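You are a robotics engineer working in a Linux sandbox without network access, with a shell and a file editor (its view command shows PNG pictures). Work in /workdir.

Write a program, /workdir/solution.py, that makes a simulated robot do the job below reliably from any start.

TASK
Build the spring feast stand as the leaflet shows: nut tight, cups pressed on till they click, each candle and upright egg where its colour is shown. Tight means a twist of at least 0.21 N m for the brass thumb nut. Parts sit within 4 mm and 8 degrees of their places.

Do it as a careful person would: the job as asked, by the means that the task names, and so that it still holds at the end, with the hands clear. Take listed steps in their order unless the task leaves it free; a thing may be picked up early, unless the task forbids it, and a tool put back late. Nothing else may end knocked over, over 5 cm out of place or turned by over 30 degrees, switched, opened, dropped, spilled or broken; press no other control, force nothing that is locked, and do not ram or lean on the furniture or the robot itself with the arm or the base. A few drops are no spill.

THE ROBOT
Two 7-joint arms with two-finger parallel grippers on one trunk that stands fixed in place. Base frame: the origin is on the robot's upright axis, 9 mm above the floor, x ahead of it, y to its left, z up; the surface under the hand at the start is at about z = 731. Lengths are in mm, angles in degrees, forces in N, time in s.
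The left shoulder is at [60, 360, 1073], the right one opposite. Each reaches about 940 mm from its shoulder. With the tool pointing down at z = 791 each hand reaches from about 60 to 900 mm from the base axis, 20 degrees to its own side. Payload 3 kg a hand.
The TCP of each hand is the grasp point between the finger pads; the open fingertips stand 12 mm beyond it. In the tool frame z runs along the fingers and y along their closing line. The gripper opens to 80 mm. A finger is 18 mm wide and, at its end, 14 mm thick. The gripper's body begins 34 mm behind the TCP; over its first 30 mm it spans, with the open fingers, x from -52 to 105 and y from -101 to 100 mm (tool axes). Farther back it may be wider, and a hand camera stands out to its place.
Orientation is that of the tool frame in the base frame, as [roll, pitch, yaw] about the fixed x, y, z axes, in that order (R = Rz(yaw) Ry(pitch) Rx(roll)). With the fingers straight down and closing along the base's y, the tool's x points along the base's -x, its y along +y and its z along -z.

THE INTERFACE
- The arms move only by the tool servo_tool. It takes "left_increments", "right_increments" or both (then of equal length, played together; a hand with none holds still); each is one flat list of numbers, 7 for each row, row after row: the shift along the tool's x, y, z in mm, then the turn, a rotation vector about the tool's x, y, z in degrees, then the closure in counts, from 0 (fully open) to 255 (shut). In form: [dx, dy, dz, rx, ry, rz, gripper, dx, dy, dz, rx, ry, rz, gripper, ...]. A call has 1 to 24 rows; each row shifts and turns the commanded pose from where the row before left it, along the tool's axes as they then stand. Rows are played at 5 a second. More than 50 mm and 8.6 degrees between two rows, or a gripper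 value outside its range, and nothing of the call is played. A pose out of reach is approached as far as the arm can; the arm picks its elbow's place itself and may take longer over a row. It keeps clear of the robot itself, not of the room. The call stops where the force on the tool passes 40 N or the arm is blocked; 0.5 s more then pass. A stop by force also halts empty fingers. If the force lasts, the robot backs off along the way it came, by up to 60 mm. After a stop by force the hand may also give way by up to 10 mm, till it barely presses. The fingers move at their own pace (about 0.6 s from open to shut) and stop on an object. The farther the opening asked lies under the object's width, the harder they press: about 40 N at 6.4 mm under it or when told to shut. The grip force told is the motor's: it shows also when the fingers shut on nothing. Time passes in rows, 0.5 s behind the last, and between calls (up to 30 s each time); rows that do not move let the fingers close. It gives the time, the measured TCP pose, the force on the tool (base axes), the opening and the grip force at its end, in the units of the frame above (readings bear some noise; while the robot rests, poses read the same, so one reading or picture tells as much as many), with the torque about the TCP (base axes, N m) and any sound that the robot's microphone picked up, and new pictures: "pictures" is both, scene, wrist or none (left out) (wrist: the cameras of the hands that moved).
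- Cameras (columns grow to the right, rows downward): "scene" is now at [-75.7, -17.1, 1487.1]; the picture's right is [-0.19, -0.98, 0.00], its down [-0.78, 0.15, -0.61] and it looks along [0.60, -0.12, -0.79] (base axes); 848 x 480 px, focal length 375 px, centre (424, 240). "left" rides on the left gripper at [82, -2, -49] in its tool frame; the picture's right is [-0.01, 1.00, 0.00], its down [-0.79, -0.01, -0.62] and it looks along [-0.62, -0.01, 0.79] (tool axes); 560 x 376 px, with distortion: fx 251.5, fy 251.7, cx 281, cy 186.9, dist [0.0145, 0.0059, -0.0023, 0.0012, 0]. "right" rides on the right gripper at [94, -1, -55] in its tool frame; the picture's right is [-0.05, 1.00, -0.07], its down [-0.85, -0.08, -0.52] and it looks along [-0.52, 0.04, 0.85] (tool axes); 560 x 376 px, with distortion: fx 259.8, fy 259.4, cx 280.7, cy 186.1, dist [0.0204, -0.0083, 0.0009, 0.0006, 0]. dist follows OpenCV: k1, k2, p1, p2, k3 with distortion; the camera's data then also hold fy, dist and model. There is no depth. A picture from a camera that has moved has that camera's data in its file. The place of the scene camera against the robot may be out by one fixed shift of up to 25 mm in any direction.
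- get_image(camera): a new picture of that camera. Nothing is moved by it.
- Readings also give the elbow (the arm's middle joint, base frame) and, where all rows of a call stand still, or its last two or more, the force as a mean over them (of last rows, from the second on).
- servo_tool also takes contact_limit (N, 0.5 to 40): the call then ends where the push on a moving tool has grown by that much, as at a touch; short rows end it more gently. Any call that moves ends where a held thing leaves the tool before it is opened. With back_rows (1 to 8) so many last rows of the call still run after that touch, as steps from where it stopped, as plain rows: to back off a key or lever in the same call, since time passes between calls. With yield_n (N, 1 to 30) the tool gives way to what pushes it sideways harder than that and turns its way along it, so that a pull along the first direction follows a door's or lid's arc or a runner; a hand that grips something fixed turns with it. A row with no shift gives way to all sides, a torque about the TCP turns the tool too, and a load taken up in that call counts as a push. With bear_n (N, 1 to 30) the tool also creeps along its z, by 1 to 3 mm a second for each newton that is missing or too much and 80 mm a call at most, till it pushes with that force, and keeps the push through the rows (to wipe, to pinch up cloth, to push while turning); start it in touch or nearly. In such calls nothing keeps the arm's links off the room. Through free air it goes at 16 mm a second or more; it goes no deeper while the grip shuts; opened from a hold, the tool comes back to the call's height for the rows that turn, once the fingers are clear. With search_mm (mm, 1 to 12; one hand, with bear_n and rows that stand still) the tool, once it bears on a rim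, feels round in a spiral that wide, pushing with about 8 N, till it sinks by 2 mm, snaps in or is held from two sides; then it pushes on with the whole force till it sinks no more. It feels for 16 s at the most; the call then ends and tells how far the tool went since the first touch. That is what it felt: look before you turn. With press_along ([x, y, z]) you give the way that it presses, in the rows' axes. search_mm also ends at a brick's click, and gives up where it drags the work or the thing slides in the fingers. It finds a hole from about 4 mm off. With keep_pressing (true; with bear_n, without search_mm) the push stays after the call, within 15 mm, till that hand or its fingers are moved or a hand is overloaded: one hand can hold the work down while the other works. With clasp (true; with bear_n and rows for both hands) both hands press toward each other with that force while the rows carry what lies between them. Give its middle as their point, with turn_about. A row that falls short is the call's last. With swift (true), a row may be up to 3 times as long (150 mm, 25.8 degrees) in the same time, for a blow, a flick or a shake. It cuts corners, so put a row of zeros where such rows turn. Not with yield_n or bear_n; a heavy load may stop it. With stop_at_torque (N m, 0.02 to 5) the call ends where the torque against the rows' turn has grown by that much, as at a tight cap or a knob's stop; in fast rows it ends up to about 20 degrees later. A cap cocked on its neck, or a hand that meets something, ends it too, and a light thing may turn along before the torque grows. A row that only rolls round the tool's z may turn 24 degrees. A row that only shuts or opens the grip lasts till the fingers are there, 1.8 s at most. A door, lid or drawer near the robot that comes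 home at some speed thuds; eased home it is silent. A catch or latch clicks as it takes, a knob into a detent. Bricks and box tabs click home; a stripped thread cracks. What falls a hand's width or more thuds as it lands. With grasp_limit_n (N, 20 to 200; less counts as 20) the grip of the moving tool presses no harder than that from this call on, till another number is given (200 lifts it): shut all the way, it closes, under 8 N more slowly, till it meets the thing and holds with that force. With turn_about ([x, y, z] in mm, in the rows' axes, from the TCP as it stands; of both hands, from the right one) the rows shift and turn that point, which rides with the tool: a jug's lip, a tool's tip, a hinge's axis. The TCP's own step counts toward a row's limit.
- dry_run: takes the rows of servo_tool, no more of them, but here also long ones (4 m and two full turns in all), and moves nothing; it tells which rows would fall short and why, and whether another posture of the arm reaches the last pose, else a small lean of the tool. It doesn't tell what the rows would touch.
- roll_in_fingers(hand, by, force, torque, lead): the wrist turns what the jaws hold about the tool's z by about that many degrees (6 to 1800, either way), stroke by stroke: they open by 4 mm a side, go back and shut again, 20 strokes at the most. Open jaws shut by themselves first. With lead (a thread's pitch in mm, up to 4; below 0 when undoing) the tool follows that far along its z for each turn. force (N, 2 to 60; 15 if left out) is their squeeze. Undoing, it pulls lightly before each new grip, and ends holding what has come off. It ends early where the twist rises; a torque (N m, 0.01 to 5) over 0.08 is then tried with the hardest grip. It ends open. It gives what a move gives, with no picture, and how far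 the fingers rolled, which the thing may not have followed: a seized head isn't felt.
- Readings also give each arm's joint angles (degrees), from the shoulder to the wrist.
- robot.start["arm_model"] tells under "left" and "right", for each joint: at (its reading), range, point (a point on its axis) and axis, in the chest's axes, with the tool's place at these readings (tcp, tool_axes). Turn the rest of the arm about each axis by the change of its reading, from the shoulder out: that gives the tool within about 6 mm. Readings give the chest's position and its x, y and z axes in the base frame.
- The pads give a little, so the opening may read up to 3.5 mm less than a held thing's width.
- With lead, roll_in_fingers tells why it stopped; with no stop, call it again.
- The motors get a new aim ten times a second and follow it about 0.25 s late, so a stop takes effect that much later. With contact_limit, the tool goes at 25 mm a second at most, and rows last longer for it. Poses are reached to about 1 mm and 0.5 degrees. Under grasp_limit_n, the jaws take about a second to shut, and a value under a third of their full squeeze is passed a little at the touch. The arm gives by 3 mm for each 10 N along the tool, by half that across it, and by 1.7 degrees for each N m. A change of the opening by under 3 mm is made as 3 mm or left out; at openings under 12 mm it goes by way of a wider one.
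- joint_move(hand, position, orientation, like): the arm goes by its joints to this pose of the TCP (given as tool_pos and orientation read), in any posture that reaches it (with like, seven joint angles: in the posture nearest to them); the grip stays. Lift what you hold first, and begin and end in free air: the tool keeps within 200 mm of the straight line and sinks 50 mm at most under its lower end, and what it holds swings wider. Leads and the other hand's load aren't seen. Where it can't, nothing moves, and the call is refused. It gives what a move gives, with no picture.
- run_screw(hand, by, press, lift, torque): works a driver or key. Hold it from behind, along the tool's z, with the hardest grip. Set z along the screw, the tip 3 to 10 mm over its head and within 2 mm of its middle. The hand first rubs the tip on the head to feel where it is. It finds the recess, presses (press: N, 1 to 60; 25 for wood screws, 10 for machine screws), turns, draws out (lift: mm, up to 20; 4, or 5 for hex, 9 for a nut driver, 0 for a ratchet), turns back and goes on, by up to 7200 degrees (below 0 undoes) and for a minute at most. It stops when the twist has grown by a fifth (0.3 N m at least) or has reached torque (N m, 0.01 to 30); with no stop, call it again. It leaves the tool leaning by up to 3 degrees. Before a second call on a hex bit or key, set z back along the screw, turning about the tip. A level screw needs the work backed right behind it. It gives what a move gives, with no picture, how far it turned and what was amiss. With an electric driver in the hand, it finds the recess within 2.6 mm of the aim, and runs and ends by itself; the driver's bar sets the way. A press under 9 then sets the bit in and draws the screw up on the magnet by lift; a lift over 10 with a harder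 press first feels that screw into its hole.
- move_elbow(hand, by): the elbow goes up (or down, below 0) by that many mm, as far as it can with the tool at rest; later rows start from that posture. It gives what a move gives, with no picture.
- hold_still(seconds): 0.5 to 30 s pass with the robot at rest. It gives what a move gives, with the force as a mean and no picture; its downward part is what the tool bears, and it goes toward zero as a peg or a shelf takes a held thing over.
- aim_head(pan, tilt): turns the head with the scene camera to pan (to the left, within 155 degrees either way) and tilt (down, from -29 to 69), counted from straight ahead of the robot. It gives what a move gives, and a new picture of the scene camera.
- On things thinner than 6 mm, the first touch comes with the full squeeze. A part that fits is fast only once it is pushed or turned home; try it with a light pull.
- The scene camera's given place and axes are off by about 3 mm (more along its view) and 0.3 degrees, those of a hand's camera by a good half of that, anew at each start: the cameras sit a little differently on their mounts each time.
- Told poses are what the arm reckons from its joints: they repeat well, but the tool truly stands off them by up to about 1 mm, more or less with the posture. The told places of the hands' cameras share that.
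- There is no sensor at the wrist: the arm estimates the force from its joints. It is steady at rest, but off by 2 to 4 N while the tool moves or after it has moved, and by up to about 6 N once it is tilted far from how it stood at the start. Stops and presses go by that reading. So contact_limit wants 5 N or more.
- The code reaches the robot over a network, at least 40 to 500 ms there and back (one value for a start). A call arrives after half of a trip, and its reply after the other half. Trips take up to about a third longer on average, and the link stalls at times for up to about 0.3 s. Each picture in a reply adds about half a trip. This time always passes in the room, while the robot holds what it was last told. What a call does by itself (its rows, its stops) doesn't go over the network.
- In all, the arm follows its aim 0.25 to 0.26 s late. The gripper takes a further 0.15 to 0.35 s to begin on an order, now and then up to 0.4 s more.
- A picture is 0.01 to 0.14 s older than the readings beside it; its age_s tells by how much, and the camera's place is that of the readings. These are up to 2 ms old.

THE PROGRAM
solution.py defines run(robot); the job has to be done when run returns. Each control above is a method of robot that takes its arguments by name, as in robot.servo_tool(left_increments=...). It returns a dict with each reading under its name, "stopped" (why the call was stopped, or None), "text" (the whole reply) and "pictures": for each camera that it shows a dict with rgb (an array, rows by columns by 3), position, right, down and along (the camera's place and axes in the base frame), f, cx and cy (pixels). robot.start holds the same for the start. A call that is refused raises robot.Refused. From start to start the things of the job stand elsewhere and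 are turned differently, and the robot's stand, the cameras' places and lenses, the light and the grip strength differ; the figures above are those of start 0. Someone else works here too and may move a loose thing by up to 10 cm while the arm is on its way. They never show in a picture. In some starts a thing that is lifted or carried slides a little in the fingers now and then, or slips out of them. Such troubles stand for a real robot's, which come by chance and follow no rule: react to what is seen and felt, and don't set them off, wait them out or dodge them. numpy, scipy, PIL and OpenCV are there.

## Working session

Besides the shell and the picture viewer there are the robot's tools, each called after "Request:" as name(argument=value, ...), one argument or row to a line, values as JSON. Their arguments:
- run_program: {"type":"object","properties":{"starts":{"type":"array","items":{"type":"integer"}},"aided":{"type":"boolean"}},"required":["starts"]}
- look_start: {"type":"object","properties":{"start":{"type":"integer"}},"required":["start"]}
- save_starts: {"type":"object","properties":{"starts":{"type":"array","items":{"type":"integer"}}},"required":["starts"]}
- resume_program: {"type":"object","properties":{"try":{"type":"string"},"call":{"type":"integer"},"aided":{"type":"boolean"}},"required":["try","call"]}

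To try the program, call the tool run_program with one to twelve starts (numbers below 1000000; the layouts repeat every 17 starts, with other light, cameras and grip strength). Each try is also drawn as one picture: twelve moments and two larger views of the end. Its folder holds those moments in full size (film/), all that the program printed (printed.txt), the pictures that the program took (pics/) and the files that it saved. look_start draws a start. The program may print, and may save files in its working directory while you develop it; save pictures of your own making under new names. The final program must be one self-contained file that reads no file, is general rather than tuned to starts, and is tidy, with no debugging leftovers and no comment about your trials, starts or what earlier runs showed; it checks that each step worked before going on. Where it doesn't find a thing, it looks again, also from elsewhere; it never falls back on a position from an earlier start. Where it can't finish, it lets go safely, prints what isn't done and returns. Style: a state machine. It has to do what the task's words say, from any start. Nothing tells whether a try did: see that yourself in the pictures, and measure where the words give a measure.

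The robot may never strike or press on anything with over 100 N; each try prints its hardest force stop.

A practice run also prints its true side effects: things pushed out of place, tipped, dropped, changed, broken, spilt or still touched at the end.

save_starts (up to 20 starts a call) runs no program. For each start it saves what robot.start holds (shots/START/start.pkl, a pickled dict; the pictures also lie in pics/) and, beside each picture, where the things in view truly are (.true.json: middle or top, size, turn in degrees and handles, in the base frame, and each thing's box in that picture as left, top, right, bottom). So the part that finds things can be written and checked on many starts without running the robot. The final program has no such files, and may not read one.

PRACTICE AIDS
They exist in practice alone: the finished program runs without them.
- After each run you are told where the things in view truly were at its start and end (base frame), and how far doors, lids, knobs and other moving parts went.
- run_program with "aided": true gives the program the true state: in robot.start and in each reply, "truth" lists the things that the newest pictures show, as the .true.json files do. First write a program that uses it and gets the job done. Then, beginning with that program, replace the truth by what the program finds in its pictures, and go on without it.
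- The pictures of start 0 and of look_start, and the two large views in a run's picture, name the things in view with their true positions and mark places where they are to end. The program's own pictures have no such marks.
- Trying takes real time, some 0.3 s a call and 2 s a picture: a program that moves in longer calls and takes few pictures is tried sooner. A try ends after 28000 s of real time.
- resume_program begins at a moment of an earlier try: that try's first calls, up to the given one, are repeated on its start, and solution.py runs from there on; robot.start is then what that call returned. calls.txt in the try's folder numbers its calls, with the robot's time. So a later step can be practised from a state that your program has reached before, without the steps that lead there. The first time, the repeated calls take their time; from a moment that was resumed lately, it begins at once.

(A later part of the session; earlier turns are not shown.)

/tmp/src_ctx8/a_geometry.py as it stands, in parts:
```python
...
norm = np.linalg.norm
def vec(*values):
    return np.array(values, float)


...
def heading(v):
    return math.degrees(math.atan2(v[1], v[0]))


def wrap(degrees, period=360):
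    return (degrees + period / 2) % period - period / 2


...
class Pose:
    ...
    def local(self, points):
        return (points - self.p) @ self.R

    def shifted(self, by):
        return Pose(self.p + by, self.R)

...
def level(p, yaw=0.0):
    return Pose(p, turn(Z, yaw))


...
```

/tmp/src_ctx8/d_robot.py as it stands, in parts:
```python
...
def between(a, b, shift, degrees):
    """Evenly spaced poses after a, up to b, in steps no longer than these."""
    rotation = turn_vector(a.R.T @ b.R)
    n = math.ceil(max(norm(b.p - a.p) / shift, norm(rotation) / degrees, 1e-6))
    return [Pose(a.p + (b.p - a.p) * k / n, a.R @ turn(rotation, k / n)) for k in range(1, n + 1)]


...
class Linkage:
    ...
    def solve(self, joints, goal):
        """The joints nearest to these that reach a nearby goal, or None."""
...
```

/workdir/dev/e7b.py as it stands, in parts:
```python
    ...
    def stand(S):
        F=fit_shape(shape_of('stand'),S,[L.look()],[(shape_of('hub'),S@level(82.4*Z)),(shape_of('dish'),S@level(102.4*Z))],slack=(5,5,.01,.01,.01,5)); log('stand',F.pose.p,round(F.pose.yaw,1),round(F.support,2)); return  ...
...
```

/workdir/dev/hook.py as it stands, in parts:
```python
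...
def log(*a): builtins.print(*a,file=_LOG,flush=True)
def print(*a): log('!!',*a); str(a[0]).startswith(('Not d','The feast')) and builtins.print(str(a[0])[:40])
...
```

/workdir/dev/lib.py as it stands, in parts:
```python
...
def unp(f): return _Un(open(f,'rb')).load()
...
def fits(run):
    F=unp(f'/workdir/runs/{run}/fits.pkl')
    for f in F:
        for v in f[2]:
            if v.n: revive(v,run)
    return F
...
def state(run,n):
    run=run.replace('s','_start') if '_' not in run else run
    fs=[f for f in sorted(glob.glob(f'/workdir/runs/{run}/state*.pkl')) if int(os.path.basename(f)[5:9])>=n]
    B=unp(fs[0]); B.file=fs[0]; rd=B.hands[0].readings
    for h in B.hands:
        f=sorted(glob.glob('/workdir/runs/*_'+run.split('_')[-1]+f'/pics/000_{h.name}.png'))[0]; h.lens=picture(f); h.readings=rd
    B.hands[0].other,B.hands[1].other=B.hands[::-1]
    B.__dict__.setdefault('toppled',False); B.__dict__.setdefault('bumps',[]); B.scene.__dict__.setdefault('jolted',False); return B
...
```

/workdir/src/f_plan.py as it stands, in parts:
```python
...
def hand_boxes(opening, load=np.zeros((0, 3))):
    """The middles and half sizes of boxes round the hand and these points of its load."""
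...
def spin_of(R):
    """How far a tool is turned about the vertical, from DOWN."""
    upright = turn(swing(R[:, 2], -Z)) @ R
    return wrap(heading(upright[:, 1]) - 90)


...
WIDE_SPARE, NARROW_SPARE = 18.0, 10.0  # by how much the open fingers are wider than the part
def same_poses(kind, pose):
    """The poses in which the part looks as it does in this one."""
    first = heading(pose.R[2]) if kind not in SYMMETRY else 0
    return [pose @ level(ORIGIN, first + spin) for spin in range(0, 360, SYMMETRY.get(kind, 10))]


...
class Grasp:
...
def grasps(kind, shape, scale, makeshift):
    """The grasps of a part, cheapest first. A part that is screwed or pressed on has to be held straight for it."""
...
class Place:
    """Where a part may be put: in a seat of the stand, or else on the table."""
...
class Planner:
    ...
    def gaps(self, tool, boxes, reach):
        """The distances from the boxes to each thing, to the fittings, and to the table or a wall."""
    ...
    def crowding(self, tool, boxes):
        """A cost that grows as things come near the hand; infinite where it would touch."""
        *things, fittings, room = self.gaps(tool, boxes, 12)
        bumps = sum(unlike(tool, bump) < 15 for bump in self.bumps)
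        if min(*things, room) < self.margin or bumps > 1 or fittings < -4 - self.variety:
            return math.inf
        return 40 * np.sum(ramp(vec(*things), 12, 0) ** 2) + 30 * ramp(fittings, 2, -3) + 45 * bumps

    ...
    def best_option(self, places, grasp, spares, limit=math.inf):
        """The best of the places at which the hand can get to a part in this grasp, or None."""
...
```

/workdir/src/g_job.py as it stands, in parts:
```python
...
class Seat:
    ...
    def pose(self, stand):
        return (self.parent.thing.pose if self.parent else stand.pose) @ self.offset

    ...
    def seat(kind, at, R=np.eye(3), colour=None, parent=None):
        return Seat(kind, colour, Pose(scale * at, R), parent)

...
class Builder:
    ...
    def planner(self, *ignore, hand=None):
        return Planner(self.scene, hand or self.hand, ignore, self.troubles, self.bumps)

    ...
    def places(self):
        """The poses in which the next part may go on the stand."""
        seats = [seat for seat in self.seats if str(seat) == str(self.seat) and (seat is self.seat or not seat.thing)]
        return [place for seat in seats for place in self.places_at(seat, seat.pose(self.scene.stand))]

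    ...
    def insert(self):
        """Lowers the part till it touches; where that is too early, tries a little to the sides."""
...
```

```bash
cd /workdir; grep '^  =\|^!!\|^PLAN' runs/036_start50/log.txt | cut -c1-170 | head -24; echo; grep '^  =\|^!!\|^ALIGN\|^SET_A' runs/036_start33/log.txt | cut -c1-170 | head -22; echo; grep -B22 -A6 -m1 'no free way' runs/036_start56/log.txt | cut -c1-170
```

```text
!! aim_head no such method
PLAN red egg #33 t171
  = blue candle (625.6 -177.3 780.4) tilt 0.0 q 0.71 err(-2.4 -1.3 0.4) tilt 0/0 dyaw -0 | SET_ASIDE cost 6 lean 0 spin 58
PLAN red egg #49 t214
  = red egg (719.2 -174.5 749.0) tilt 99.3 q 0.85 err(-0.8 0.5 -0.0) tilt 99/99 dyaw -0 | SET_ASIDE cost 198 lean 23 spin -137
PLAN red egg #67 t276
  = red egg (747.0 -525.9 747.9) tilt 98.9 q 0.91 err(0.0 1.1 -1.1) tilt 99/99 dyaw -0 | SET_ASIDE cost 106 lean 9 spin -84
PLAN red egg #83 t320
  = red egg (754.9 -523.9 748.2) tilt 99.8 q 0.89 err(-1.1 0.1 -0.8) tilt 100/99 dyaw -0 | SET_ASIDE cost 111 lean 10 spin 1
PLAN red egg #98 t361
  = red egg (754.1 -521.0 749.4) tilt 99.2 q 0.85 err(-1.9 1.0 0.4) tilt 99/99 dyaw -0 | SET_ASIDE cost 110 lean 9 spin 3
PLAN red egg #113 t399
  = red egg (755.9 -526.7 747.4) tilt 99.7 q 0.90 err(-0.1 0.3 -1.6) tilt 100/99 dyaw -0 | SET_ASIDE cost 112 lean 10 spin 0
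PLAN red egg #128 t436
  = red egg (754.2 -523.0 749.0) tilt 99.7 q 0.83 err(-0.8 1.0 -0.0) tilt 100/99 dyaw -0 | SET_ASIDE cost 111 lean 10 spin 3
PLAN red egg #143 t476
  = red egg (755.0 -518.7 748.9) tilt 100.7 q 0.82 err(-2.0 0.3 -0.1) tilt 101/99 dyaw -0 | SET_ASIDE cost 112 lean 11 spin -2
PLAN red egg #158 t514
  = red egg (755.3 -523.4 747.7) tilt 100.0 q 0.86 err(-0.7 -0.4 -1.3) tilt 100/99 dyaw 0 | SET_ASIDE cost 111 lean 10 spin -2
PLAN red egg #173 t550
  = red egg (753.9 -515.0 749.1) tilt 98.3 q 0.84 err(-1.1 1.0 0.1) tilt 98/99 dyaw -0 | SET_ASIDE cost 109 lean 8 spin -1
PLAN red egg #188 t587
  = red egg (754.5 -521.4 749.4) tilt 99.8 q 0.81 err(-1.5 0.6 0.4) tilt 100/99 dyaw -0 | SET_ASIDE cost 111 lean 10 spin 0
PLAN red egg #203 t626

!! aim_head no such method
  = blue candle (629.1 -173.4 778.3) tilt 0.0 q 0.79 err(1.1 1.6 -1.7) tilt 0/0 dyaw 0 | SET_ASIDE cost 2 lean 0 spin 55
SET_ASIDE red egg #40 t188
  = red egg (720.3 -174.8 749.3) tilt 99.4 q 0.85 err(0.3 -0.8 0.3) tilt 99/99 dyaw 0 | SET_ASIDE cost 173 lean 21 spin -140
SET_ASIDE red egg #57 t241
  = red egg (760.1 -519.1 749.7) tilt 99.3 q 0.91 err(0.1 -0.1 0.7) tilt 99/99 dyaw 0 | ALIGN cost 76 lean 9 spin 90
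ALIGN red egg #73 t288
!! The red egg sits askew, and is set anew.
  = red egg (602.1 65.5 762.4) tilt 60.7 q 0.91 err(0.1 0.5 0.4) tilt 61/62 dyaw 0 | ALIGN cost 95 lean 31 spin -18
ALIGN red egg #97 t357
!! align (red egg): there is no room to put the part down
ALIGN red egg #98 t363
!! align (red egg): there is no room to put the part down
SET_ASIDE red egg #99 t370
  = red egg (754.4 -521.8 749.4) tilt 100.1 q 0.83 err(0.4 0.2 0.4) tilt 100/99 dyaw -0 | ALIGN cost 71 lean 10 spin -1
ALIGN red egg #115 t413
!! The red egg sits askew, and is set anew.
  = red egg (609.6 63.4 762.8) tilt 34.8 q 0.83 err(-0.4 0.4 0.8) tilt 35/35 dyaw -0 | ALIGN cost 40 lean 35 spin -28
ALIGN red egg #140 t490
  = blue egg (503.9 -170.1 764.5) tilt 0.0 q 0.81 err(-0.1 -0.1 0.5) tilt 0/0 dyaw -0 | ALIGN cost 17 lean 0 spin -1
ALIGN blue egg #167 t554
  = green egg (550.2 -253.5 766.3) tilt 0.0 q 0.66 err(0.2 -0.5 0.3) tilt 0/0 dyaw -0 | ALIGN cost 9 lean 0 spin 45

   #97 pic
   #98 r servo 13 (446.5 -317.7 884.8) F(-0 1 0) M 0.2 w 48.2 j3 -26 j7 100 
   #99 pic
PLAN green egg #99 t466
  = green egg (390.1 -273.2 776.9) tilt 0.0 q 0.79 err(0.1 -0.2 -0.1) tilt 0/0 dyaw -0 | ALIGN cost 28 lean 12 spin 4
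PICK green egg #99 t467
   #100 r servo 1 (446.5 -317.6 884.8) F(-0 1 0) M 0.2 w 57.1 j3 -26 j7 100 
   #101 r servo 17 (402.8 -272.1 830.0) F(-0 -0 -0) M 0.19 w 57.1 j3 -26 j7 4 
   #102 pic
  fit15 r27 [102] d (-0.6 -0.2 -0.0) rot (0.1 -0.6 0.4) sup 0.74 len 287
   #103 r servo 22 contac=9.0 (391.6 -273.4 777.9) F(0 0 -0) M 0.13 w 57.1 j3 -22 j7 -6 
   #104 r servo 1 grasp_=35 (391.5 -273.3 777.9) F(0 0 -0) M 0.14 w 38.4 j3 -22 j7 -6 
   #105 pic
   #106 r servo 8 (391.4 -273.1 827.6) F(0 -0 -2) M 0.06 w 38.4 j3 -29 j7 4 
ALIGN green egg #106 t484
   #107 r servo 16 (522.6 -31.4 889.5) F(-1 -1 0) M 0.33 w 38.4 j3 -24 j7 104 
   #108 pic
   #109 r servo 8 (426.1 17.5 902.9) F(1 1 -1) M 0.21 w 38.4 j3 -22 j7 101 
   #110 pic
  hold green egg ref 105 q prior err(0.9 -0.2 -0.5) tilt 12/12 dyaw -0
  fit16 r139 [108, 110] d (0.6 0.1 0.0) rot (-0.0 -0.0 -0.1) sup 0.93 len 2548
INSERT green egg #110 t497
!! insert (green egg): no free way for the hand
RECOVER green egg #110 t497
ALIGN green egg #110 t497
   #111 r servo 8 (522.9 -33.4 889.7) F(-0 0 -0) M 0.17 w 38.4 j3 -22 j7 104 
   #112 pic
   #113 r servo 8 (426.7 18.4 902.2) F(1 1 0) M 0.09 w 38.4 j3 -21 j7 101 
   #114 pic
```

```bash
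cd /workdir && cat > dev/t17.py <<'E'
import sys; sys.path.insert(0,'/workdir/dev')
from lib import *
B=state('036s50',83); print(B.file); t=B.thing; B.toppled=True
pl=B.planner(t,B.hand.other); places=B.places()
sources=[Place(p) for p in same_poses(t.kind,t.pose)]
print(B.hand.name,B.seat.pose(B.scene.stand).p,B.scene.stand.pose.p,B.scene.leaflet.pose.p,B.hand.joints)
for g in grasps(t.kind,t.shape,B.scene.scale,True):
    take=pl.best_option(sources,g,(WIDE_SPARE,NARROW_SPARE))
    if not take: continue
    boxes=hand_boxes(g.width+NARROW_SPARE)
    ok=[(p.cost,pl.crowding(p.pose@g.tool,boxes),p) for p in places if (p.pose@g.tool).R[2,2]<-0.3 and abs((p.pose@g.tool).R[2,1])<0.52]
    put=pl.best_option(places,g,(NARROW_SPARE,))
    fin=[o for o in ok if o[1]<1e9]
    print('cost %.0f w %.0f lean %.0f'%(g.cost,g.width,math.degrees(math.atan2(-g.tool.R[0,2],-g.tool.R[2,2]))),'take %.0f lean %.0f'%(take.cost,180-take.tool.tilt),'places',len(ok),'free',len(fin),sorted({o[0] for o in fin}),'put',put and '%.0f lean %.0f'%(put.cost,180-put.tool.tilt))
E
python3 dev/t17.py
```

```text
/workdir/runs/036_start50/state0083_plan.pkl
right [605.84  63.35 736.93] [556.51  -1.17 731.85] [ 771.6  -141.89  775.2 ] [ -4.3  44.4  -5.5  87.1 -19.   37.5  66.3]
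cost 0 w 37 lean -90 take 11 lean 10 places 72 free 0 [] put None
cost 16 w 37 lean -105 take 0 lean 5 places 72 free 0 [] put None
cost 20 w 50 lean -0 take 20 lean 10 places 0 free 0 [] put None
cost 20 w 50 lean -90 take 20 lean 10 places 0 free 0 [] put None
cost 20 w 50 lean 90 take 20 lean 10 places 0 free 0 [] put None
cost 27 w 37 lean -120 take 11 lean 20 places 36 free 0 [] put None
cost 36 w 50 lean 90 take 19 lean 11 places 0 free 0 [] put None
cost 36 w 50 lean -90 take 19 lean 11 places 0 free 0 [] put None
cost 36 w 50 lean -90 take 19 lean 11 places 0 free 0 [] put None
cost 36 w 50 lean 90 take 19 lean 11 places 0 free 0 [] put None
cost 36 w 50 lean 90 take 19 lean 11 places 0 free 0 [] put None
cost 36 w 50 lean -90 take 19 lean 11 places 0 free 0 [] put None
cost 47 w 50 lean -90 take 20 lean 10 places 0 free 0 [] put None
cost 47 w 50 lean 90 take 20 lean 10 places 0 free 0 [] put None
cost 47 w 50 lean 90 take 20 lean 10 places 0 free 0 [] put None
cost 47 w 50 lean 90 take 20 lean 10 places 0 free 0 [] put None
cost 47 w 50 lean -90 take 20 lean 10 places 0 free 0 [] put None
cost 47 w 50 lean -90 take 20 lean 10 places 0 free 0 [] put None
cost 47 w 50 lean -90 take 20 lean 10 places 0 free 0 [] put None
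cost 47 w 50 lean 90 take 20 lean 10 places 0 free 0 [] put None
cost 58 w 50 lean 90 take 19 lean 11 places 0 free 0 [] put None
cost 58 w 50 lean 90 take 19 lean 11 places 0 free 0 [] put None
cost 58 w 50 lean -90 take 19 lean 11 places 0 free 0 [] put None
cost 58 w 50 lean -90 take 19 lean 11 places 0 free 0 [] put None
```

```bash
cd /workdir && cat src/d_robot.py | sed -n 1,196p; cat > dev/t18.py <<'E'
import sys; sys.path.insert(0,'/workdir/dev')
from lib import *
B=state('036s56',110); print(B.file); o=B.option; pl=B.planner(); tool=o.tool
print(o.cost,tool.p,spin_of(tool.R),180-tool.tilt,B.hand.joints)
print([pl.gaps(tool.shifted(h*Z),pl.boxes,20).min().round(1) for h in (0,10,34,60)])
j=B.hand.joints
for p in between(B.hand.aim,tool.shifted(34*Z),30,8)+[tool]:
    j=B.hand.linkage.solve(j,p); print(j)
    if j is None: break
B=state('036s33',97); print(B.file); pl=B.planner(); g=Grasp(0.0,B.hand.hold.inverse,B.hand.held_width,34); boxes=hand_boxes(g.width+10)
print(B.toppled,[(round(spin_of((p.pose@g.tool).R)),round(180-(p.pose@g.tool).tilt),pl.gaps(p.pose@g.tool,boxes,12).min().round(1)) for p in B.places()][::3],B.hand.joints)
E
python3 dev/t18.py
```

```text
# ---------------------------------------------------------------- the robot

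ROW_SHIFT, ROW_TURN, CALL_ROWS = 45.0, 8.0, 24
FULL_OPENING, PAD_MIDDLE, FINGERTIP = 80.0, 2.7, 12.0
JOINT_MARGINS = vec(6, 6, 6, 2.5, 6, 6, 5)
EASY_POSTURE = [0.0, -20.0, 0.0, 140.0, 0.0, 60.0, 0.0]


class Trouble(Exception):
    """A step did not go as planned."""


def between(a, b, shift, degrees):
    """Evenly spaced poses after a, up to b, in steps no longer than these."""
    rotation = turn_vector(a.R.T @ b.R)
    n = math.ceil(max(norm(b.p - a.p) / shift, norm(rotation) / degrees, 1e-6))
    return [Pose(a.p + (b.p - a.p) * k / n, a.R @ turn(rotation, k / n)) for k in range(1, n + 1)]


def through(poses, shift, degrees):
    """The same along straight lines from pose to pose."""
    return [pose for a, b in zip(poses, poses[1:]) for pose in between(a, b, shift + 1e-6, degrees + 1e-6)]


class Linkage:
    """An arm's joints, to foresee how it will stand along a path."""

    def __init__(self, model, chest):
        self.at, self.limits = vec(*model["at"]), vec(*model["range"])
        self.points, self.axes = chest(model["point"]), unit(vec(*model["axis"])) @ chest.R.T
        self.tool = chest @ Pose(model["tcp"], np.transpose(model["tool_axes"]))

    def forward(self, joints):
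        """The tool's pose, and a point and an axis for each joint."""
        moved, points, axes = Pose(), [], []
        for point, axis, by in zip(self.points, self.axes, joints - self.at):
            points.append(moved(point))
            axes.append(moved.R @ axis)
            moved = moved @ Pose().turned(turn(axis, by), point)
        return moved @ self.tool, np.array(points), np.array(axes)

    def solve(self, joints, goal):
        """The joints nearest to these that reach a nearby goal, or None."""
        low = np.minimum(self.limits[:, 0] + JOINT_MARGINS, joints - 0.2)
        high = np.maximum(self.limits[:, 1] - JOINT_MARGINS, joints + 0.2)
        for _ in range(12):
            tool, points, axes = self.forward(joints)
            error = np.r_[(goal.p - tool.p) / 300, cv2.Rodrigues(goal.R @ tool.R.T)[0][:, 0]]
            if norm(error) < 0.003:
                return joints if np.all((joints > low) & (joints < high)) else None
            jacobian = np.hstack([np.cross(axes, tool.p - points) / 300, axes]).T
            step = jacobian.T @ np.linalg.solve(jacobian @ jacobian.T + 0.002 * np.eye(6), error)
            joints = joints + np.degrees(step)
        return None

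    def forearm(self, joints):
        """The middles of balls that cover the elbow, the forearm and the wrist."""
        tool, points, axes = self.forward(joints)
        bulges = [points[k] + side * 60 * axes[k] for k in (3, 5) for side in (-1, 1)]
        return np.vstack([np.linspace(points[3], points[4], 5), *bulges, tool(-230 * Z)])


class Hand:
    """One arm with its gripper and camera. Both hands share the dict of latest readings."""

    def __init__(self, name, robot, readings):
        self.name, self.robot, self.readings = name, robot, readings
        self.side, self.other = 1 if name == "left" else -1, None
        chest = Pose(readings["chest position"], np.transpose(readings["chest axes"]))
        self.linkage = Linkage(readings["arm_model"][name], chest)
        self.lens = readings["pictures"][name]
        self.told_mount = self.mount = self.pose.inverse @ camera_pose(self.lens)
        self.tone, self.opening, self.aim, self.heard = Tone(), FULL_OPENING, self.pose, ""
        self.load, self.hold, self.held_width = None, Pose(), 0.0  # what the fingers hold, its pose in them, its width

    def reading(self, name):
        return np.array(self.readings[f"{self.name}_{name}"], float)

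    @property
    def pose(self):
        return Pose(self.reading("tool_pos"), Rotation.from_euler("xyz", self.reading("orientation"), True).as_matrix())

    @property
    def width(self):
        return float(self.reading("gripper_width"))

    @property
    def joints(self):
        return self.reading("joint angles")

    @property
    def force(self):
        return self.reading("wrist_force")

    def call(self, control, **arguments):
        reply = getattr(self.robot, control)(**arguments)
        self.readings.update(reply)
        self.aim = self.pose
        self.heard += reply.get("heard") or ""
        if self.load:
            self.load.pose = self.pose @ self.hold
            if self.width < 0.5 * self.held_width:
                thing, self.load = self.load, None
                raise Trouble(f"the {thing} slipped out of the fingers")
        return reply

    def play(self, poses, **options):
        """Takes the tool through these poses, one row each. Gives the last reply."""
        closure, rows = 255 * (1 - self.opening / FULL_OPENING), []
        doubt = 0.25 + 0.65 * ramp(norm(poses[-1].p - self.aim.p), 20, 250)
        for a, b in zip([self.aim, *poses], poses):
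            rows.append([*a.local(b.p), *turn_vector(a.R.T @ b.R), closure])
        for first in range(0, len(rows), CALL_ROWS):
            increments = [float(value) for row in rows[first:first + CALL_ROWS] for value in row]
            reply = self.call("servo_tool", **{f"{self.name}_increments": increments}, **options)
            if reply["stopped"]:
                return reply
        scatter = poses[-1].p - self.pose.p
        if norm(scatter) < 2:  # the tool settles a little beside its aim, differently each time
            self.aim = Pose(poses[-1].p - doubt * scatter, self.pose.R)
        return reply

    def move(self, *path, pace=1.0, **options):
        """Goes in straight lines through the poses of the path."""
        return self.play(through([self.aim, *path], ROW_SHIFT * pace, ROW_TURN * pace), **options)

    def rest(self, rows=1, **options):
        return self.play([self.aim] * rows, **options)

    def grip(self, opening, **options):
        self.opening = float(np.clip(opening, 0, FULL_OPENING))
        return self.rest(**options)

    def twist(self, degrees, rows=CALL_ROWS, **options):
        """Rolls the tool clockwise, after a short rest."""
        return self.play([self.aim @ level(ORIGIN, by) for by in np.linspace(-0.1, 1, rows).clip(0) * degrees], **options)

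    def roll_left(self, way):
        """How far the wrist can roll clockwise (1) or the other way (-1) in one stroke."""
        low, high = self.linkage.limits[6] + (25, -25)
        return min(self.joints[6] - low if way * self.side > 0 else high - self.joints[6], 200)

    def meets_twist(self, torque, pitch):
        """Whether what the fingers hold stands this clockwise twist. They end open."""
        with suppress(self.robot.Refused):
            for _ in range(2):  # the wrist's reading is rough, and may miss the rise
                stopped = self.call("roll_in_fingers", hand=self.name, by=6, force=30, torque=torque, lead=pitch)["stopped"]
                self.opening = self.width
                if "twist" in str(stopped):
                    return True
        return False

    @property
    def crooked(self):
        """Whether the elbow has drifted far to one side."""
        return abs(self.joints[2]) > 40

    def straighten(self, position):
        """Goes by the joints to a position in free air, fingers down and elbow up."""
        self.call("joint_move", hand=self.name, position=position.tolist(), orientation=[180.0, 0.0, 180.0], like=EASY_POSTURE)

    def view(self, picture, tool=None, at_load=False):
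        """The picture as a view. The load hides what is behind it, unless it is the very thing to be looked at."""
        tool = tool or camera_pose(picture) @ self.told_mount.inverse
        load = [(self.load.shape, tool @ self.hold)] if self.load and not at_load else []
        return View(picture, tool @ self.mount, self.tone, [(fingers_shape(round(self.width)), tool), *load])

    def picture(self):
        return self.robot.get_image(camera=self.name)["pictures"][self.name]

    def look(self, at_load=False):
        return self.view(self.picture(), at_load=at_load)

    def calibrate(self, pictures):
        """Finds the camera's colour cast, and its true place from the edges of the open black pads."""
        self.tone = measure_tone([View(picture, camera_pose(picture)) for picture in pictures])
        edges = [([8.75, side * 49.5, z], side * Y) for side in (-1, 1) for z in range(-3, 9)]
        edges += [([8.75, side * y, 10], Z) for side in (-1, 1) for y in np.arange(41.5, 48, 0.5)]
        points, outward = (np.array(column, float) for column in zip(*edges))
        mean = {**pictures[0], "rgb": np.mean([p["rgb"] for p in pictures], axis=0, dtype=np.float32)}
        for reach in (24, 12, 6, 3, 2):
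            view = View(mean, self.mount)
            uv = view.project(points)
            along = unit(view.project(points + np.cross(X, outward)) - uv)
            normals = along[:, ::-1] * (-1, 1)
            offsets = np.arange(-reach - 3, reach + 3.1, 0.5)
            profile = sample(view.rgb, uv[:, None] + offsets[:, None] * normals[:, None]).mean(2)
            profile = profile ** GAMMA if reach < 5 else -1 / (profile + 10)
            rise = np.maximum(profile[:, 2:] - profile[:, :-2], 0)
            rise = np.maximum(rise - 0.7 * rise.max(1, keepdims=True), 0) + 1e-9
            found = rise @ offsets[1:-1] / rise.sum(1)
            slope = np.column_stack([np.sum((view.project(points - axis) - uv) * normals, 1) for axis in (X, Y, Z)])
            shift = least_squares(lambda d: slope @ d - found, np.zeros(3), loss="soft_l1", f_scale=0.2).x
            self.mount = self.mount.shifted(shift)


/workdir/runs/036_start56/state0110_align.pkl
21.410485057296498 [474.15  43.66 775.55] -94.94855540539743 12.00076527380412 [ 68.6  12.1 -22.5 131.8   7.3  37.6 100.7]
[np.float64(-8.0), np.float64(-2.9), np.float64(19.2), np.float64(20.0)]
[ 67.33  15.56 -21.62 130.73  13.46  34.3  102.26]
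[ 65.76  19.02 -20.24 129.52  19.85  31.08 103.65]
[ 63.86  22.46 -18.37 128.06  26.38  27.98 104.85]
[ 61.7   25.89 -16.09 126.31  32.93  24.97 105.92]
[ 59.33  29.33 -13.48 124.26  39.4   21.98 106.89]
[ 56.94  34.03 -10.37 122.39  42.95  19.05 103.5 ]
/workdir/runs/036_start33/state0097_align.pkl
True [(-61, 90, np.float64(-65.0)), (-98, 134, np.float64(-257.4)), (-72, 122, np.float64(-217.1)), (-36, 46, np.float64(-9.7)), (-30, 58, np.float64(-25.8)), (-31, 90, np.float64(-65.0)), (-68, 134, np.float64(-257.4)), (-42, 122, np.float64(-217.1)), (-6, 46, np.float64(-3.0)), (0, 58, np.float64(-51.7)), (-1, 90, np.float64(-65.0)), (-38, 134, np.float64(-257.4)), (-12, 122, np.float64(-217.1)), (24, 46, np.float64(-24.1)), (30, 58, np.float64(-46.8)), (29, 90, np.float64(-65.0)), (-8, 134, np.float64(-257.4)), (18, 122, np.float64(-217.1)), (54, 46, np.float64(-5.7)), (60, 58, np.float64(-1.9)), (59, 90, np.float64(-65.0)), (22, 134, np.float64(-257.4)), (48, 122, np.float64(-217.1)), (84, 46, np.float64(0.5)), (90, 58, np.float64(-4.3)), (89, 90, np.float64(-65.0)), (52, 134, np.float64(-257.4)), (78, 122, np.float64(-217.1)), (114, 46, np.float64(0.3)), (120, 58, np.float64(-6.9)), (119, 90, np.float64(-65.0)), (82, 134, np.float64(-257.4)), (108, 122, np.float64(-217.1)), (144, 46, np.float64(-3.8)), (150, 58, np.float64(-15.1)), (149, 90, np.float64(-65.0)), (112, 134, np.float64(-257.4)), (138, 122, np.float64(-217.1)), (174, 46, np.float64(-13.5)), (-180, 58, np.float64(-13.5)), (179, 90, np.float64(-65.0)), (142, 134, np.float64(-257.4)), (168, 122, np.float64(-217.1)), (-156, 46, np.float64(-27.1)), (-150, 58, np.float64(-28.0)), (-151, 90, np.float64(-65.0)), (172, 134, np.float64(-257.4)), (-162, 122, np.float64(-217.1)), (-126, 46, np.float64(-19.2)), (-120, 58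, np.float64(-27.9)), (-121, 90, np.float64(-65.0)), (-158, 134, np.float64(-257.4)), (-132, 122, np.float64(-217.1)), (-96, 46, np.float64(-27.9)), (-90, 58, np.float64(-28.0)), (-91, 90, np.float64(-65.0)), (-128, 134, np.float64(-257.4)), (-102, 122, np.float64(-217.1)), (-66, 46, np.float64(-28.0)), (-60, 58, np.float64(-15.3))] [20.2 52.5 14.9 79.3 18.3 63.2 38.8]
```

```bash
cd /workdir && python3 - <<'E'
import re,glob,collections,numpy as np
Q=collections.defaultdict(list)
for f in sorted(glob.glob('runs/03[025]_*/log.txt')):
    L=open(f).read()
    for m in re.finditer(r'^VERIFY ([\w ]+) #(\d+).*\n((?:  .*\n)+)',L,re.M):
        s=re.findall(r'sight .* (True|False) q([\d.]+) .*? tilt ([\d.]+) (.*)',m[3])
        if s:
            k=m[1].split()[-1]; Q[k,len(s)].append(float(s[-1][1]))
            if float(s[-1][1])<0.4 and k not in('nut','cup'): print(f[5:16],m[1],m[2],s[-1])
for k,v in sorted(Q.items()): print(k,len(v),np.percentile(v,[0,10,50]).round(2))
print('pot/candle final sights: est/true')
E=[]
for f in sorted(glob.glob('runs/03[025]_*/log.txt')):
    L=open(f).read()
    if 'INSPECT' not in L: continue
    for s in re.findall(r'sight (pot|\w+ candle) .* (True|False) q([\d.]+) .*ideal \((.*?)\).* tilt (\d+)/(\d+)',L[L.index('INSPECT'):])[:5]:
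        E.append((s[0][-3:],int(s[4]),int(s[5]),np.linalg.norm([float(x) for x in s[3].split()])))
for k in('pot','dle'): print(k,sorted(collections.Counter(e[2] for e in E if e[0]==k).items()),'err',sorted(collections.Counter(e[1]-e[2] for e in E if e[0]==k).items()),'ideal off',np.percentile([e[3] for e in E if e[0]==k],[50,90,100]).round(1))
E
```

```text
030_start41 arm 182 ('True', '0.18', '3.9', 'err(3.4 0.2 2.4) tilt 4/4 dyaw 3')
032_start50 red egg 801 ('True', '0.33', '8.2', 'err(-3.4 4.0 -2.1) tilt 8/53 dyaw 0')
('arm', 1) 99 [0.56 0.77 0.92]
('arm', 2) 4 [0.18 0.35 0.8 ]
('candle', 1) 94 [0.54 0.76 0.9 ]
('candle', 2) 9 [0.78 0.84 0.9 ]
('cup', 1) 96 [0.48 0.68 0.9 ]
('dish', 1) 25 [0.76 0.87 0.91]
('egg', 1) 112 [0.46 0.62 0.73]
('egg', 2) 31 [0.33 0.59 0.73]
('hub', 1) 25 [0.47 0.83 0.9 ]
('hub', 2) 1 [0.78 0.78 0.78]
('nut', 1) 24 [0.61 0.74 0.83]
('pot', 1) 23 [0.58 0.69 0.78]
pot/candle final sights: est/true
pot [(0, 23)] err [(0, 17), (1, 6)] ideal off [1.8 2.4 2.5]
dle [(1, 11), (2, 79), (3, 1), (6, 1)] err [(0, 58), (1, 33), (2, 1)] ideal off [3.6 4.7 5.9]
```

```bash
cd /workdir && for r in runs/035_*; do echo -n "${r##*t} "; awk '/^INSPECT/{f=1} f&&/^  sight .*(candle|pot)/' $r/log.txt | head -5 | grep -o 'ideal ([^)]*)' | cut -c7- | tr '\n' ' '; echo; done; ls runs/035_start69 | head; python3 -c "
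from PIL import Image
im=Image.open('runs/035_start69/film.png'); print(im.size)"; ls runs/035_start69/film
```

```text
54 (1.1 -1.9 1.1) (4.3 0.3 -0.2) (2.7 0.2 -0.1) (1.9 0.9 -0.2) (3.2 1.3 -0.2) 
55 (0.9 0.4 -1.0) (1.9 0.5 -2.7) (2.1 -1.7 -3.9) (1.3 -4.9 -3.0) (0.9 -1.2 -2.7) 
57 (0.6 -0.5 -1.2) (1.2 -2.1 -2.8) (0.7 -1.8 -2.7) (0.7 -0.2 -3.2) (1.5 -1.1 -3.4) 
58 (0.4 1.1 -1.2) (0.5 -1.7 -2.7) (1.7 -2.4 -2.8) (1.0 -2.8 -3.5) (1.2 -2.0 -3.2) 
61 (1.8 0.7 -1.5) (2.1 -1.9 -2.1) (1.9 -3.7 -3.6) (0.3 -4.9 -3.1) (0.9 -1.0 -2.9) 
63 (0.2 -0.0 -1.8) (2.6 -2.4 -3.4) (1.2 -2.3 -3.1) (0.1 -1.9 -2.2) (0.7 -0.7 -2.2) 
69 (0.6 0.5 -1.8) (1.8 0.8 -3.5) (1.8 0.2 -3.5) (1.4 0.3 -3.4) (1.3 0.3 -3.4) 
70 (0.1 -1.2 -1.5) (1.9 -3.0 -2.1) (1.1 -3.6 -2.2) (1.0 -4.6 -3.3) (1.1 -1.9 -3.2) 
77 (-0.5 0.2 -1.3) (2.5 1.2 -3.1) (1.6 0.5 -2.9) (-0.0 2.7 -3.8) (1.0 4.0 -2.3) 
90 (-0.3 0.9 -1.5) (1.9 -0.8 -2.1) (1.6 -1.0 -3.0) (1.4 0.2 -2.1) (1.9 0.1 -3.5) 
calls.txt
film
film.png
fits.pkl
log.txt
pics
printed.txt
solution.py
state0029_choose.pkl
state0033_plan.pkl
(1280, 1000)
00_0s.png
01_75s.png
02_122s.png
03_193s.png
04_277s.png
05_453s.png
06_639s.png
07_925s.png
08_1085s.png
09_1336s.png
10_1567s.png
11_1856s.png
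```

View /workdir/runs/035_start61/film.png

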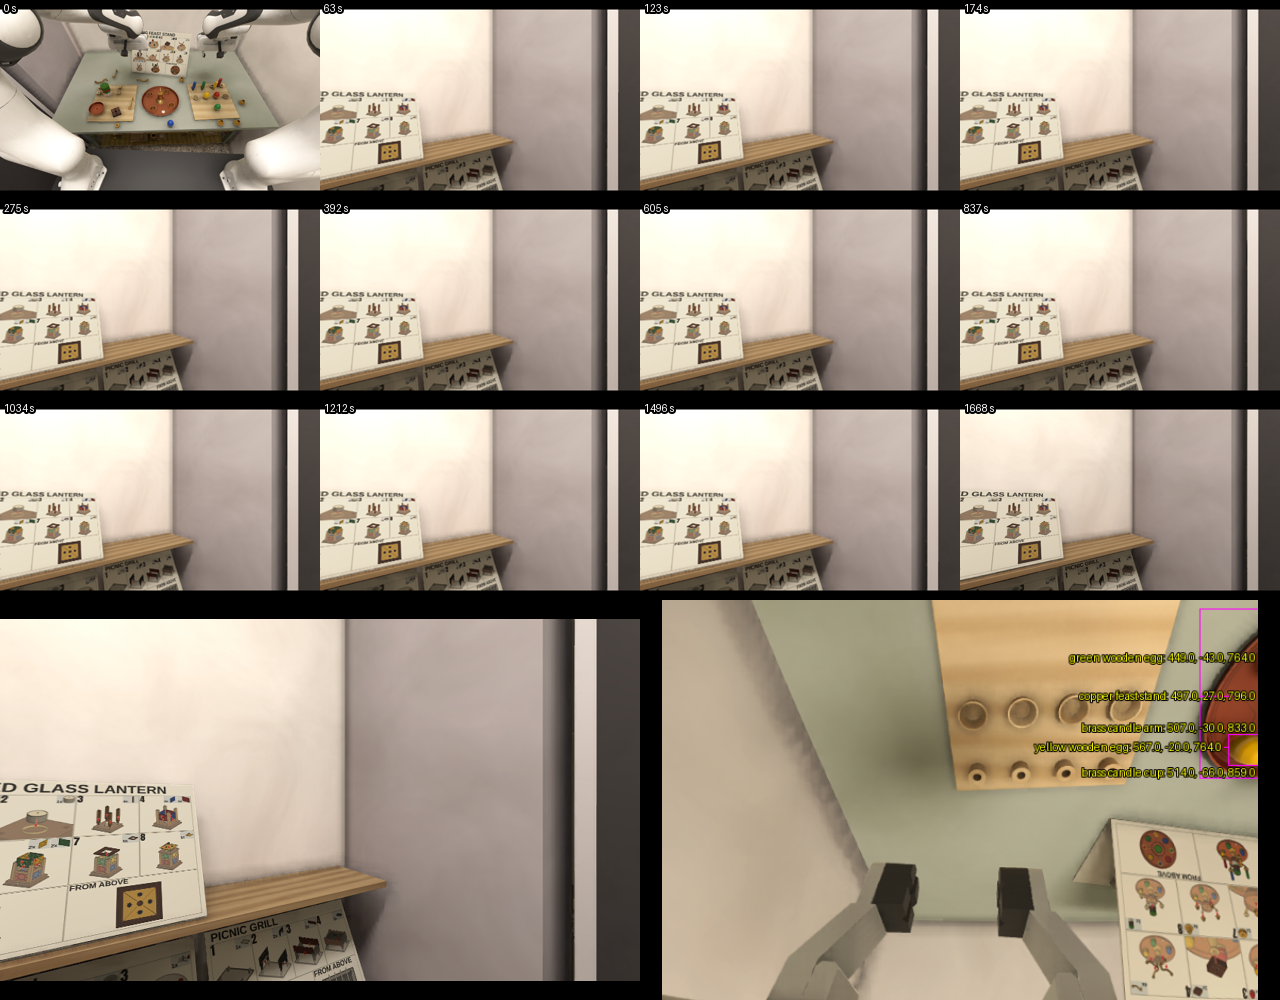

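```bash
cd /workdir; cat > dev/ends.py <<'E'
"""true end offsets (radial, tangential, z) of parts against the true stand"""
import sys; sys.path.insert(0,'/workdir/dev')
from lib import *
for d in sorted(sum((glob.glob(f'/workdir/runs/{a}_*') for a in sys.argv[1:]),[])):
    F=unp(d+'/fits.pkl'); T=[f[5]['truth'] for f in F if f[5].get('truth')][-1]
    st=[x for x in T if x['name']=='copper feast stand'][0]; S=level(st['centre'],st['yaw']); o=[]
    hub=[x for x in T if 'hub' in x['name']]
    for x in T:
        if 'feast candle' in x['name']:
            p=S.local(vec(*x['centre'])); o.append('(%.0f %.1f %.0f t%d)'%(norm(p[:2]),math.radians(wrap(heading(p),90))*norm(p[:2]),p[2],x['tilt']))
    print(d[-12:],'hub',hub and wrap(hub[0]['yaw']-st['yaw'],90),'arms',[int(wrap(x['yaw']-st['yaw'],90)) for x in T if 'candle arm' in x['name']],*o)
E
python3 dev/ends.py 035; grep -A16 -m1 '^PRESS' runs/035_start61/log.txt | cut -c1-150; grep 'sight cup\|sight arm' runs/035_start61/log.txt | cut -c1-150
```

```text
/035_start54 hub 1.0 arms [1, 1, 1, 1] (95 0.6 99 t2) (95 0.6 99 t2) (95 1.6 99 t2) (95 0.6 99 t2)
/035_start55 hub 1.0 arms [0, 1, 0, 0] (95 0.7 99 t2) (95 0.7 99 t2) (95 -0.3 99 t2) (95 1.8 99 t2)
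/035_start57 hub -1.0 arms [-1, -1, -1, -1] (90 -0.9 94 t2) (91 -0.7 94 t2) (91 -1.7 94 t2) (91 -0.7 94 t3)
/035_start58 hub 0.0 arms [-1, 0, 0, -1] (93 -0.4 97 t2) (93 -1.4 97 t2) (93 -1.4 97 t2) (93 -1.4 97 t2)
/035_start61 hub -1.0 arms [-1, -1, -1, -1] (96 -0.3 100 t2) (96 -1.2 101 t1) (97 -2.6 100 t2) (96 -2.4 100 t2)
/035_start63 hub -1.0 arms [-1, -1, -1, -1] (95 -0.1 100 t2) (96 -2.0 99 t2) (95 -1.1 99 t2) (94 -1.2 100 t1)
/035_start69 hub 0.0 arms [0, 0, 0, 0] (95 1.1 96 t6) (93 0.7 96 t2) (93 0.7 96 t2) (92 1.7 96 t2)
/035_start70 hub -1.0 arms [-1, -1, -1, -1] (96 -1.3 100 t2) (96 -2.3 101 t1) (95 -2.3 101 t1) (96 -1.3 100 t2)
/035_start77 hub 0.0 arms [0, -1, 0, 0] (90 1.6 95 t2) (90 -1.5 94 t2) (90 -1.5 94 t2) (91 0.5 94 t2)
/035_start90 hub -1.0 arms [-1, -1, -1, -1] (98 -1.3 101 t2) (97 -2.3 102 t1) (97 -2.3 101 t2) (97 -0.3 102 t1)
PRESS cup #566 t1879
   #567 r servo 7 bear_n=10 (402.9 11.1 869.6) F(-4 -1 9) M 0.24 w 20.8 j3 -15 j7 16 
   #568 r servo 7 bear_n=20 (401.1 12.2 862.6) F(-10 -1 19) M 0.18 w 20.8 j3 -15 j7 16 
   #569 r servo 7 bear_n=27 (399.3 11.0 859.8) F(-13 -3 25) M 0.04 w 20.8 j3 -17 j7 21 {'heard': 'snap'}
   #570 r servo 7 bear_n=4 (403.0 9.1 865.9) F(-7 -0 4) M 0.04 w 20.8 j3 -15 j7 15 
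   #571 r servo 1 (403.3 8.1 866.2) F(-6 0 5) M 0.08 w 20.8 j3 -15 j7 15 
RELEASE cup #571 t1910
   #572 r servo 1 (403.2 8.3 866.7) F(-1 1 2) M 0.11 w 30.8 j3 -15 j7 15 
   #573 r servo 6 (404.7 7.1 904.9) F(-1 1 -0) M -0.09 w 30.8 j3 -15 j7 17 
VERIFY cup #573 t1919
   #574 pic
  fit60 r137 [574] d (1.2 0.0 0.0) rot (-0.0 -0.0 0.0) sup 0.59 len 1600
  sight cup fit61 True q0.80 off (0.0 0.6 0.0) ideal (0.4 -1.9 -2.0) tilt 5.0 err(-0.9 -0.7 0.5) tilt 5/2 dyaw -0
CHOOSE cup #574 t1920
LOCATE cup #574 t1922
   #575 r servo 13 (718.8 -172.1 859.8) F(-0 1 1) M 0.08 w 30.8 j3 -10 j7 -38 
   #576 pic
  sight arm fit28 True q0.85 off (-0.0 0.2 -0.0) ideal (-0.0 0.2 -0.0) tilt 4.0 err(-2.2 0.2 0.6) tilt 4/4 dyaw 0
  sight arm fit33 True q0.82 off (1.6 -0.2 -0.3) ideal (1.6 -0.2 -0.3) tilt 4.4 err(0.1 -0.3 -0.6) tilt 4/5 dyaw 0
  sight arm fit38 True q0.93 off (0.1 -0.0 -0.0) ideal (0.1 -0.0 -0.0) tilt 2.2 err(-0.2 -0.9 -0.3) tilt 2/3 dyaw -1
  sight arm fit44 True q0.90 off (0.0 -0.1 0.0) ideal (0.0 -0.1 0.0) tilt 0.5 err(0.3 0.0 1.1) tilt 1/1 dyaw -0
  sight cup fit61 True q0.80 off (0.0 0.6 0.0) ideal (0.4 -1.9 -2.0) tilt 5.0 err(-0.9 -0.7 0.5) tilt 5/2 dyaw -0
  sight cup fit66 True q0.72 off (1.1 2.8 -2.0) ideal (1.6 0.1 -3.1) tilt 5.6 err(-1.7 -0.7 -0.7) tilt 6/2 dyaw 0
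  sight cup fit72 True q0.96 off (-0.1 -0.2 -0.0) ideal (0.5 -1.6 -2.0) tilt 1.7 err(-1.2 -0.6 -0.5) tilt 2/1 dyaw -0
  sight cup fit78 True q0.80 off (-0.3 0.0 -3.4) ideal (1.1 -0.5 -3.9) tilt 3.6 err(-0.2 0.2 -1.4) tilt 4/3 dyaw 0
```

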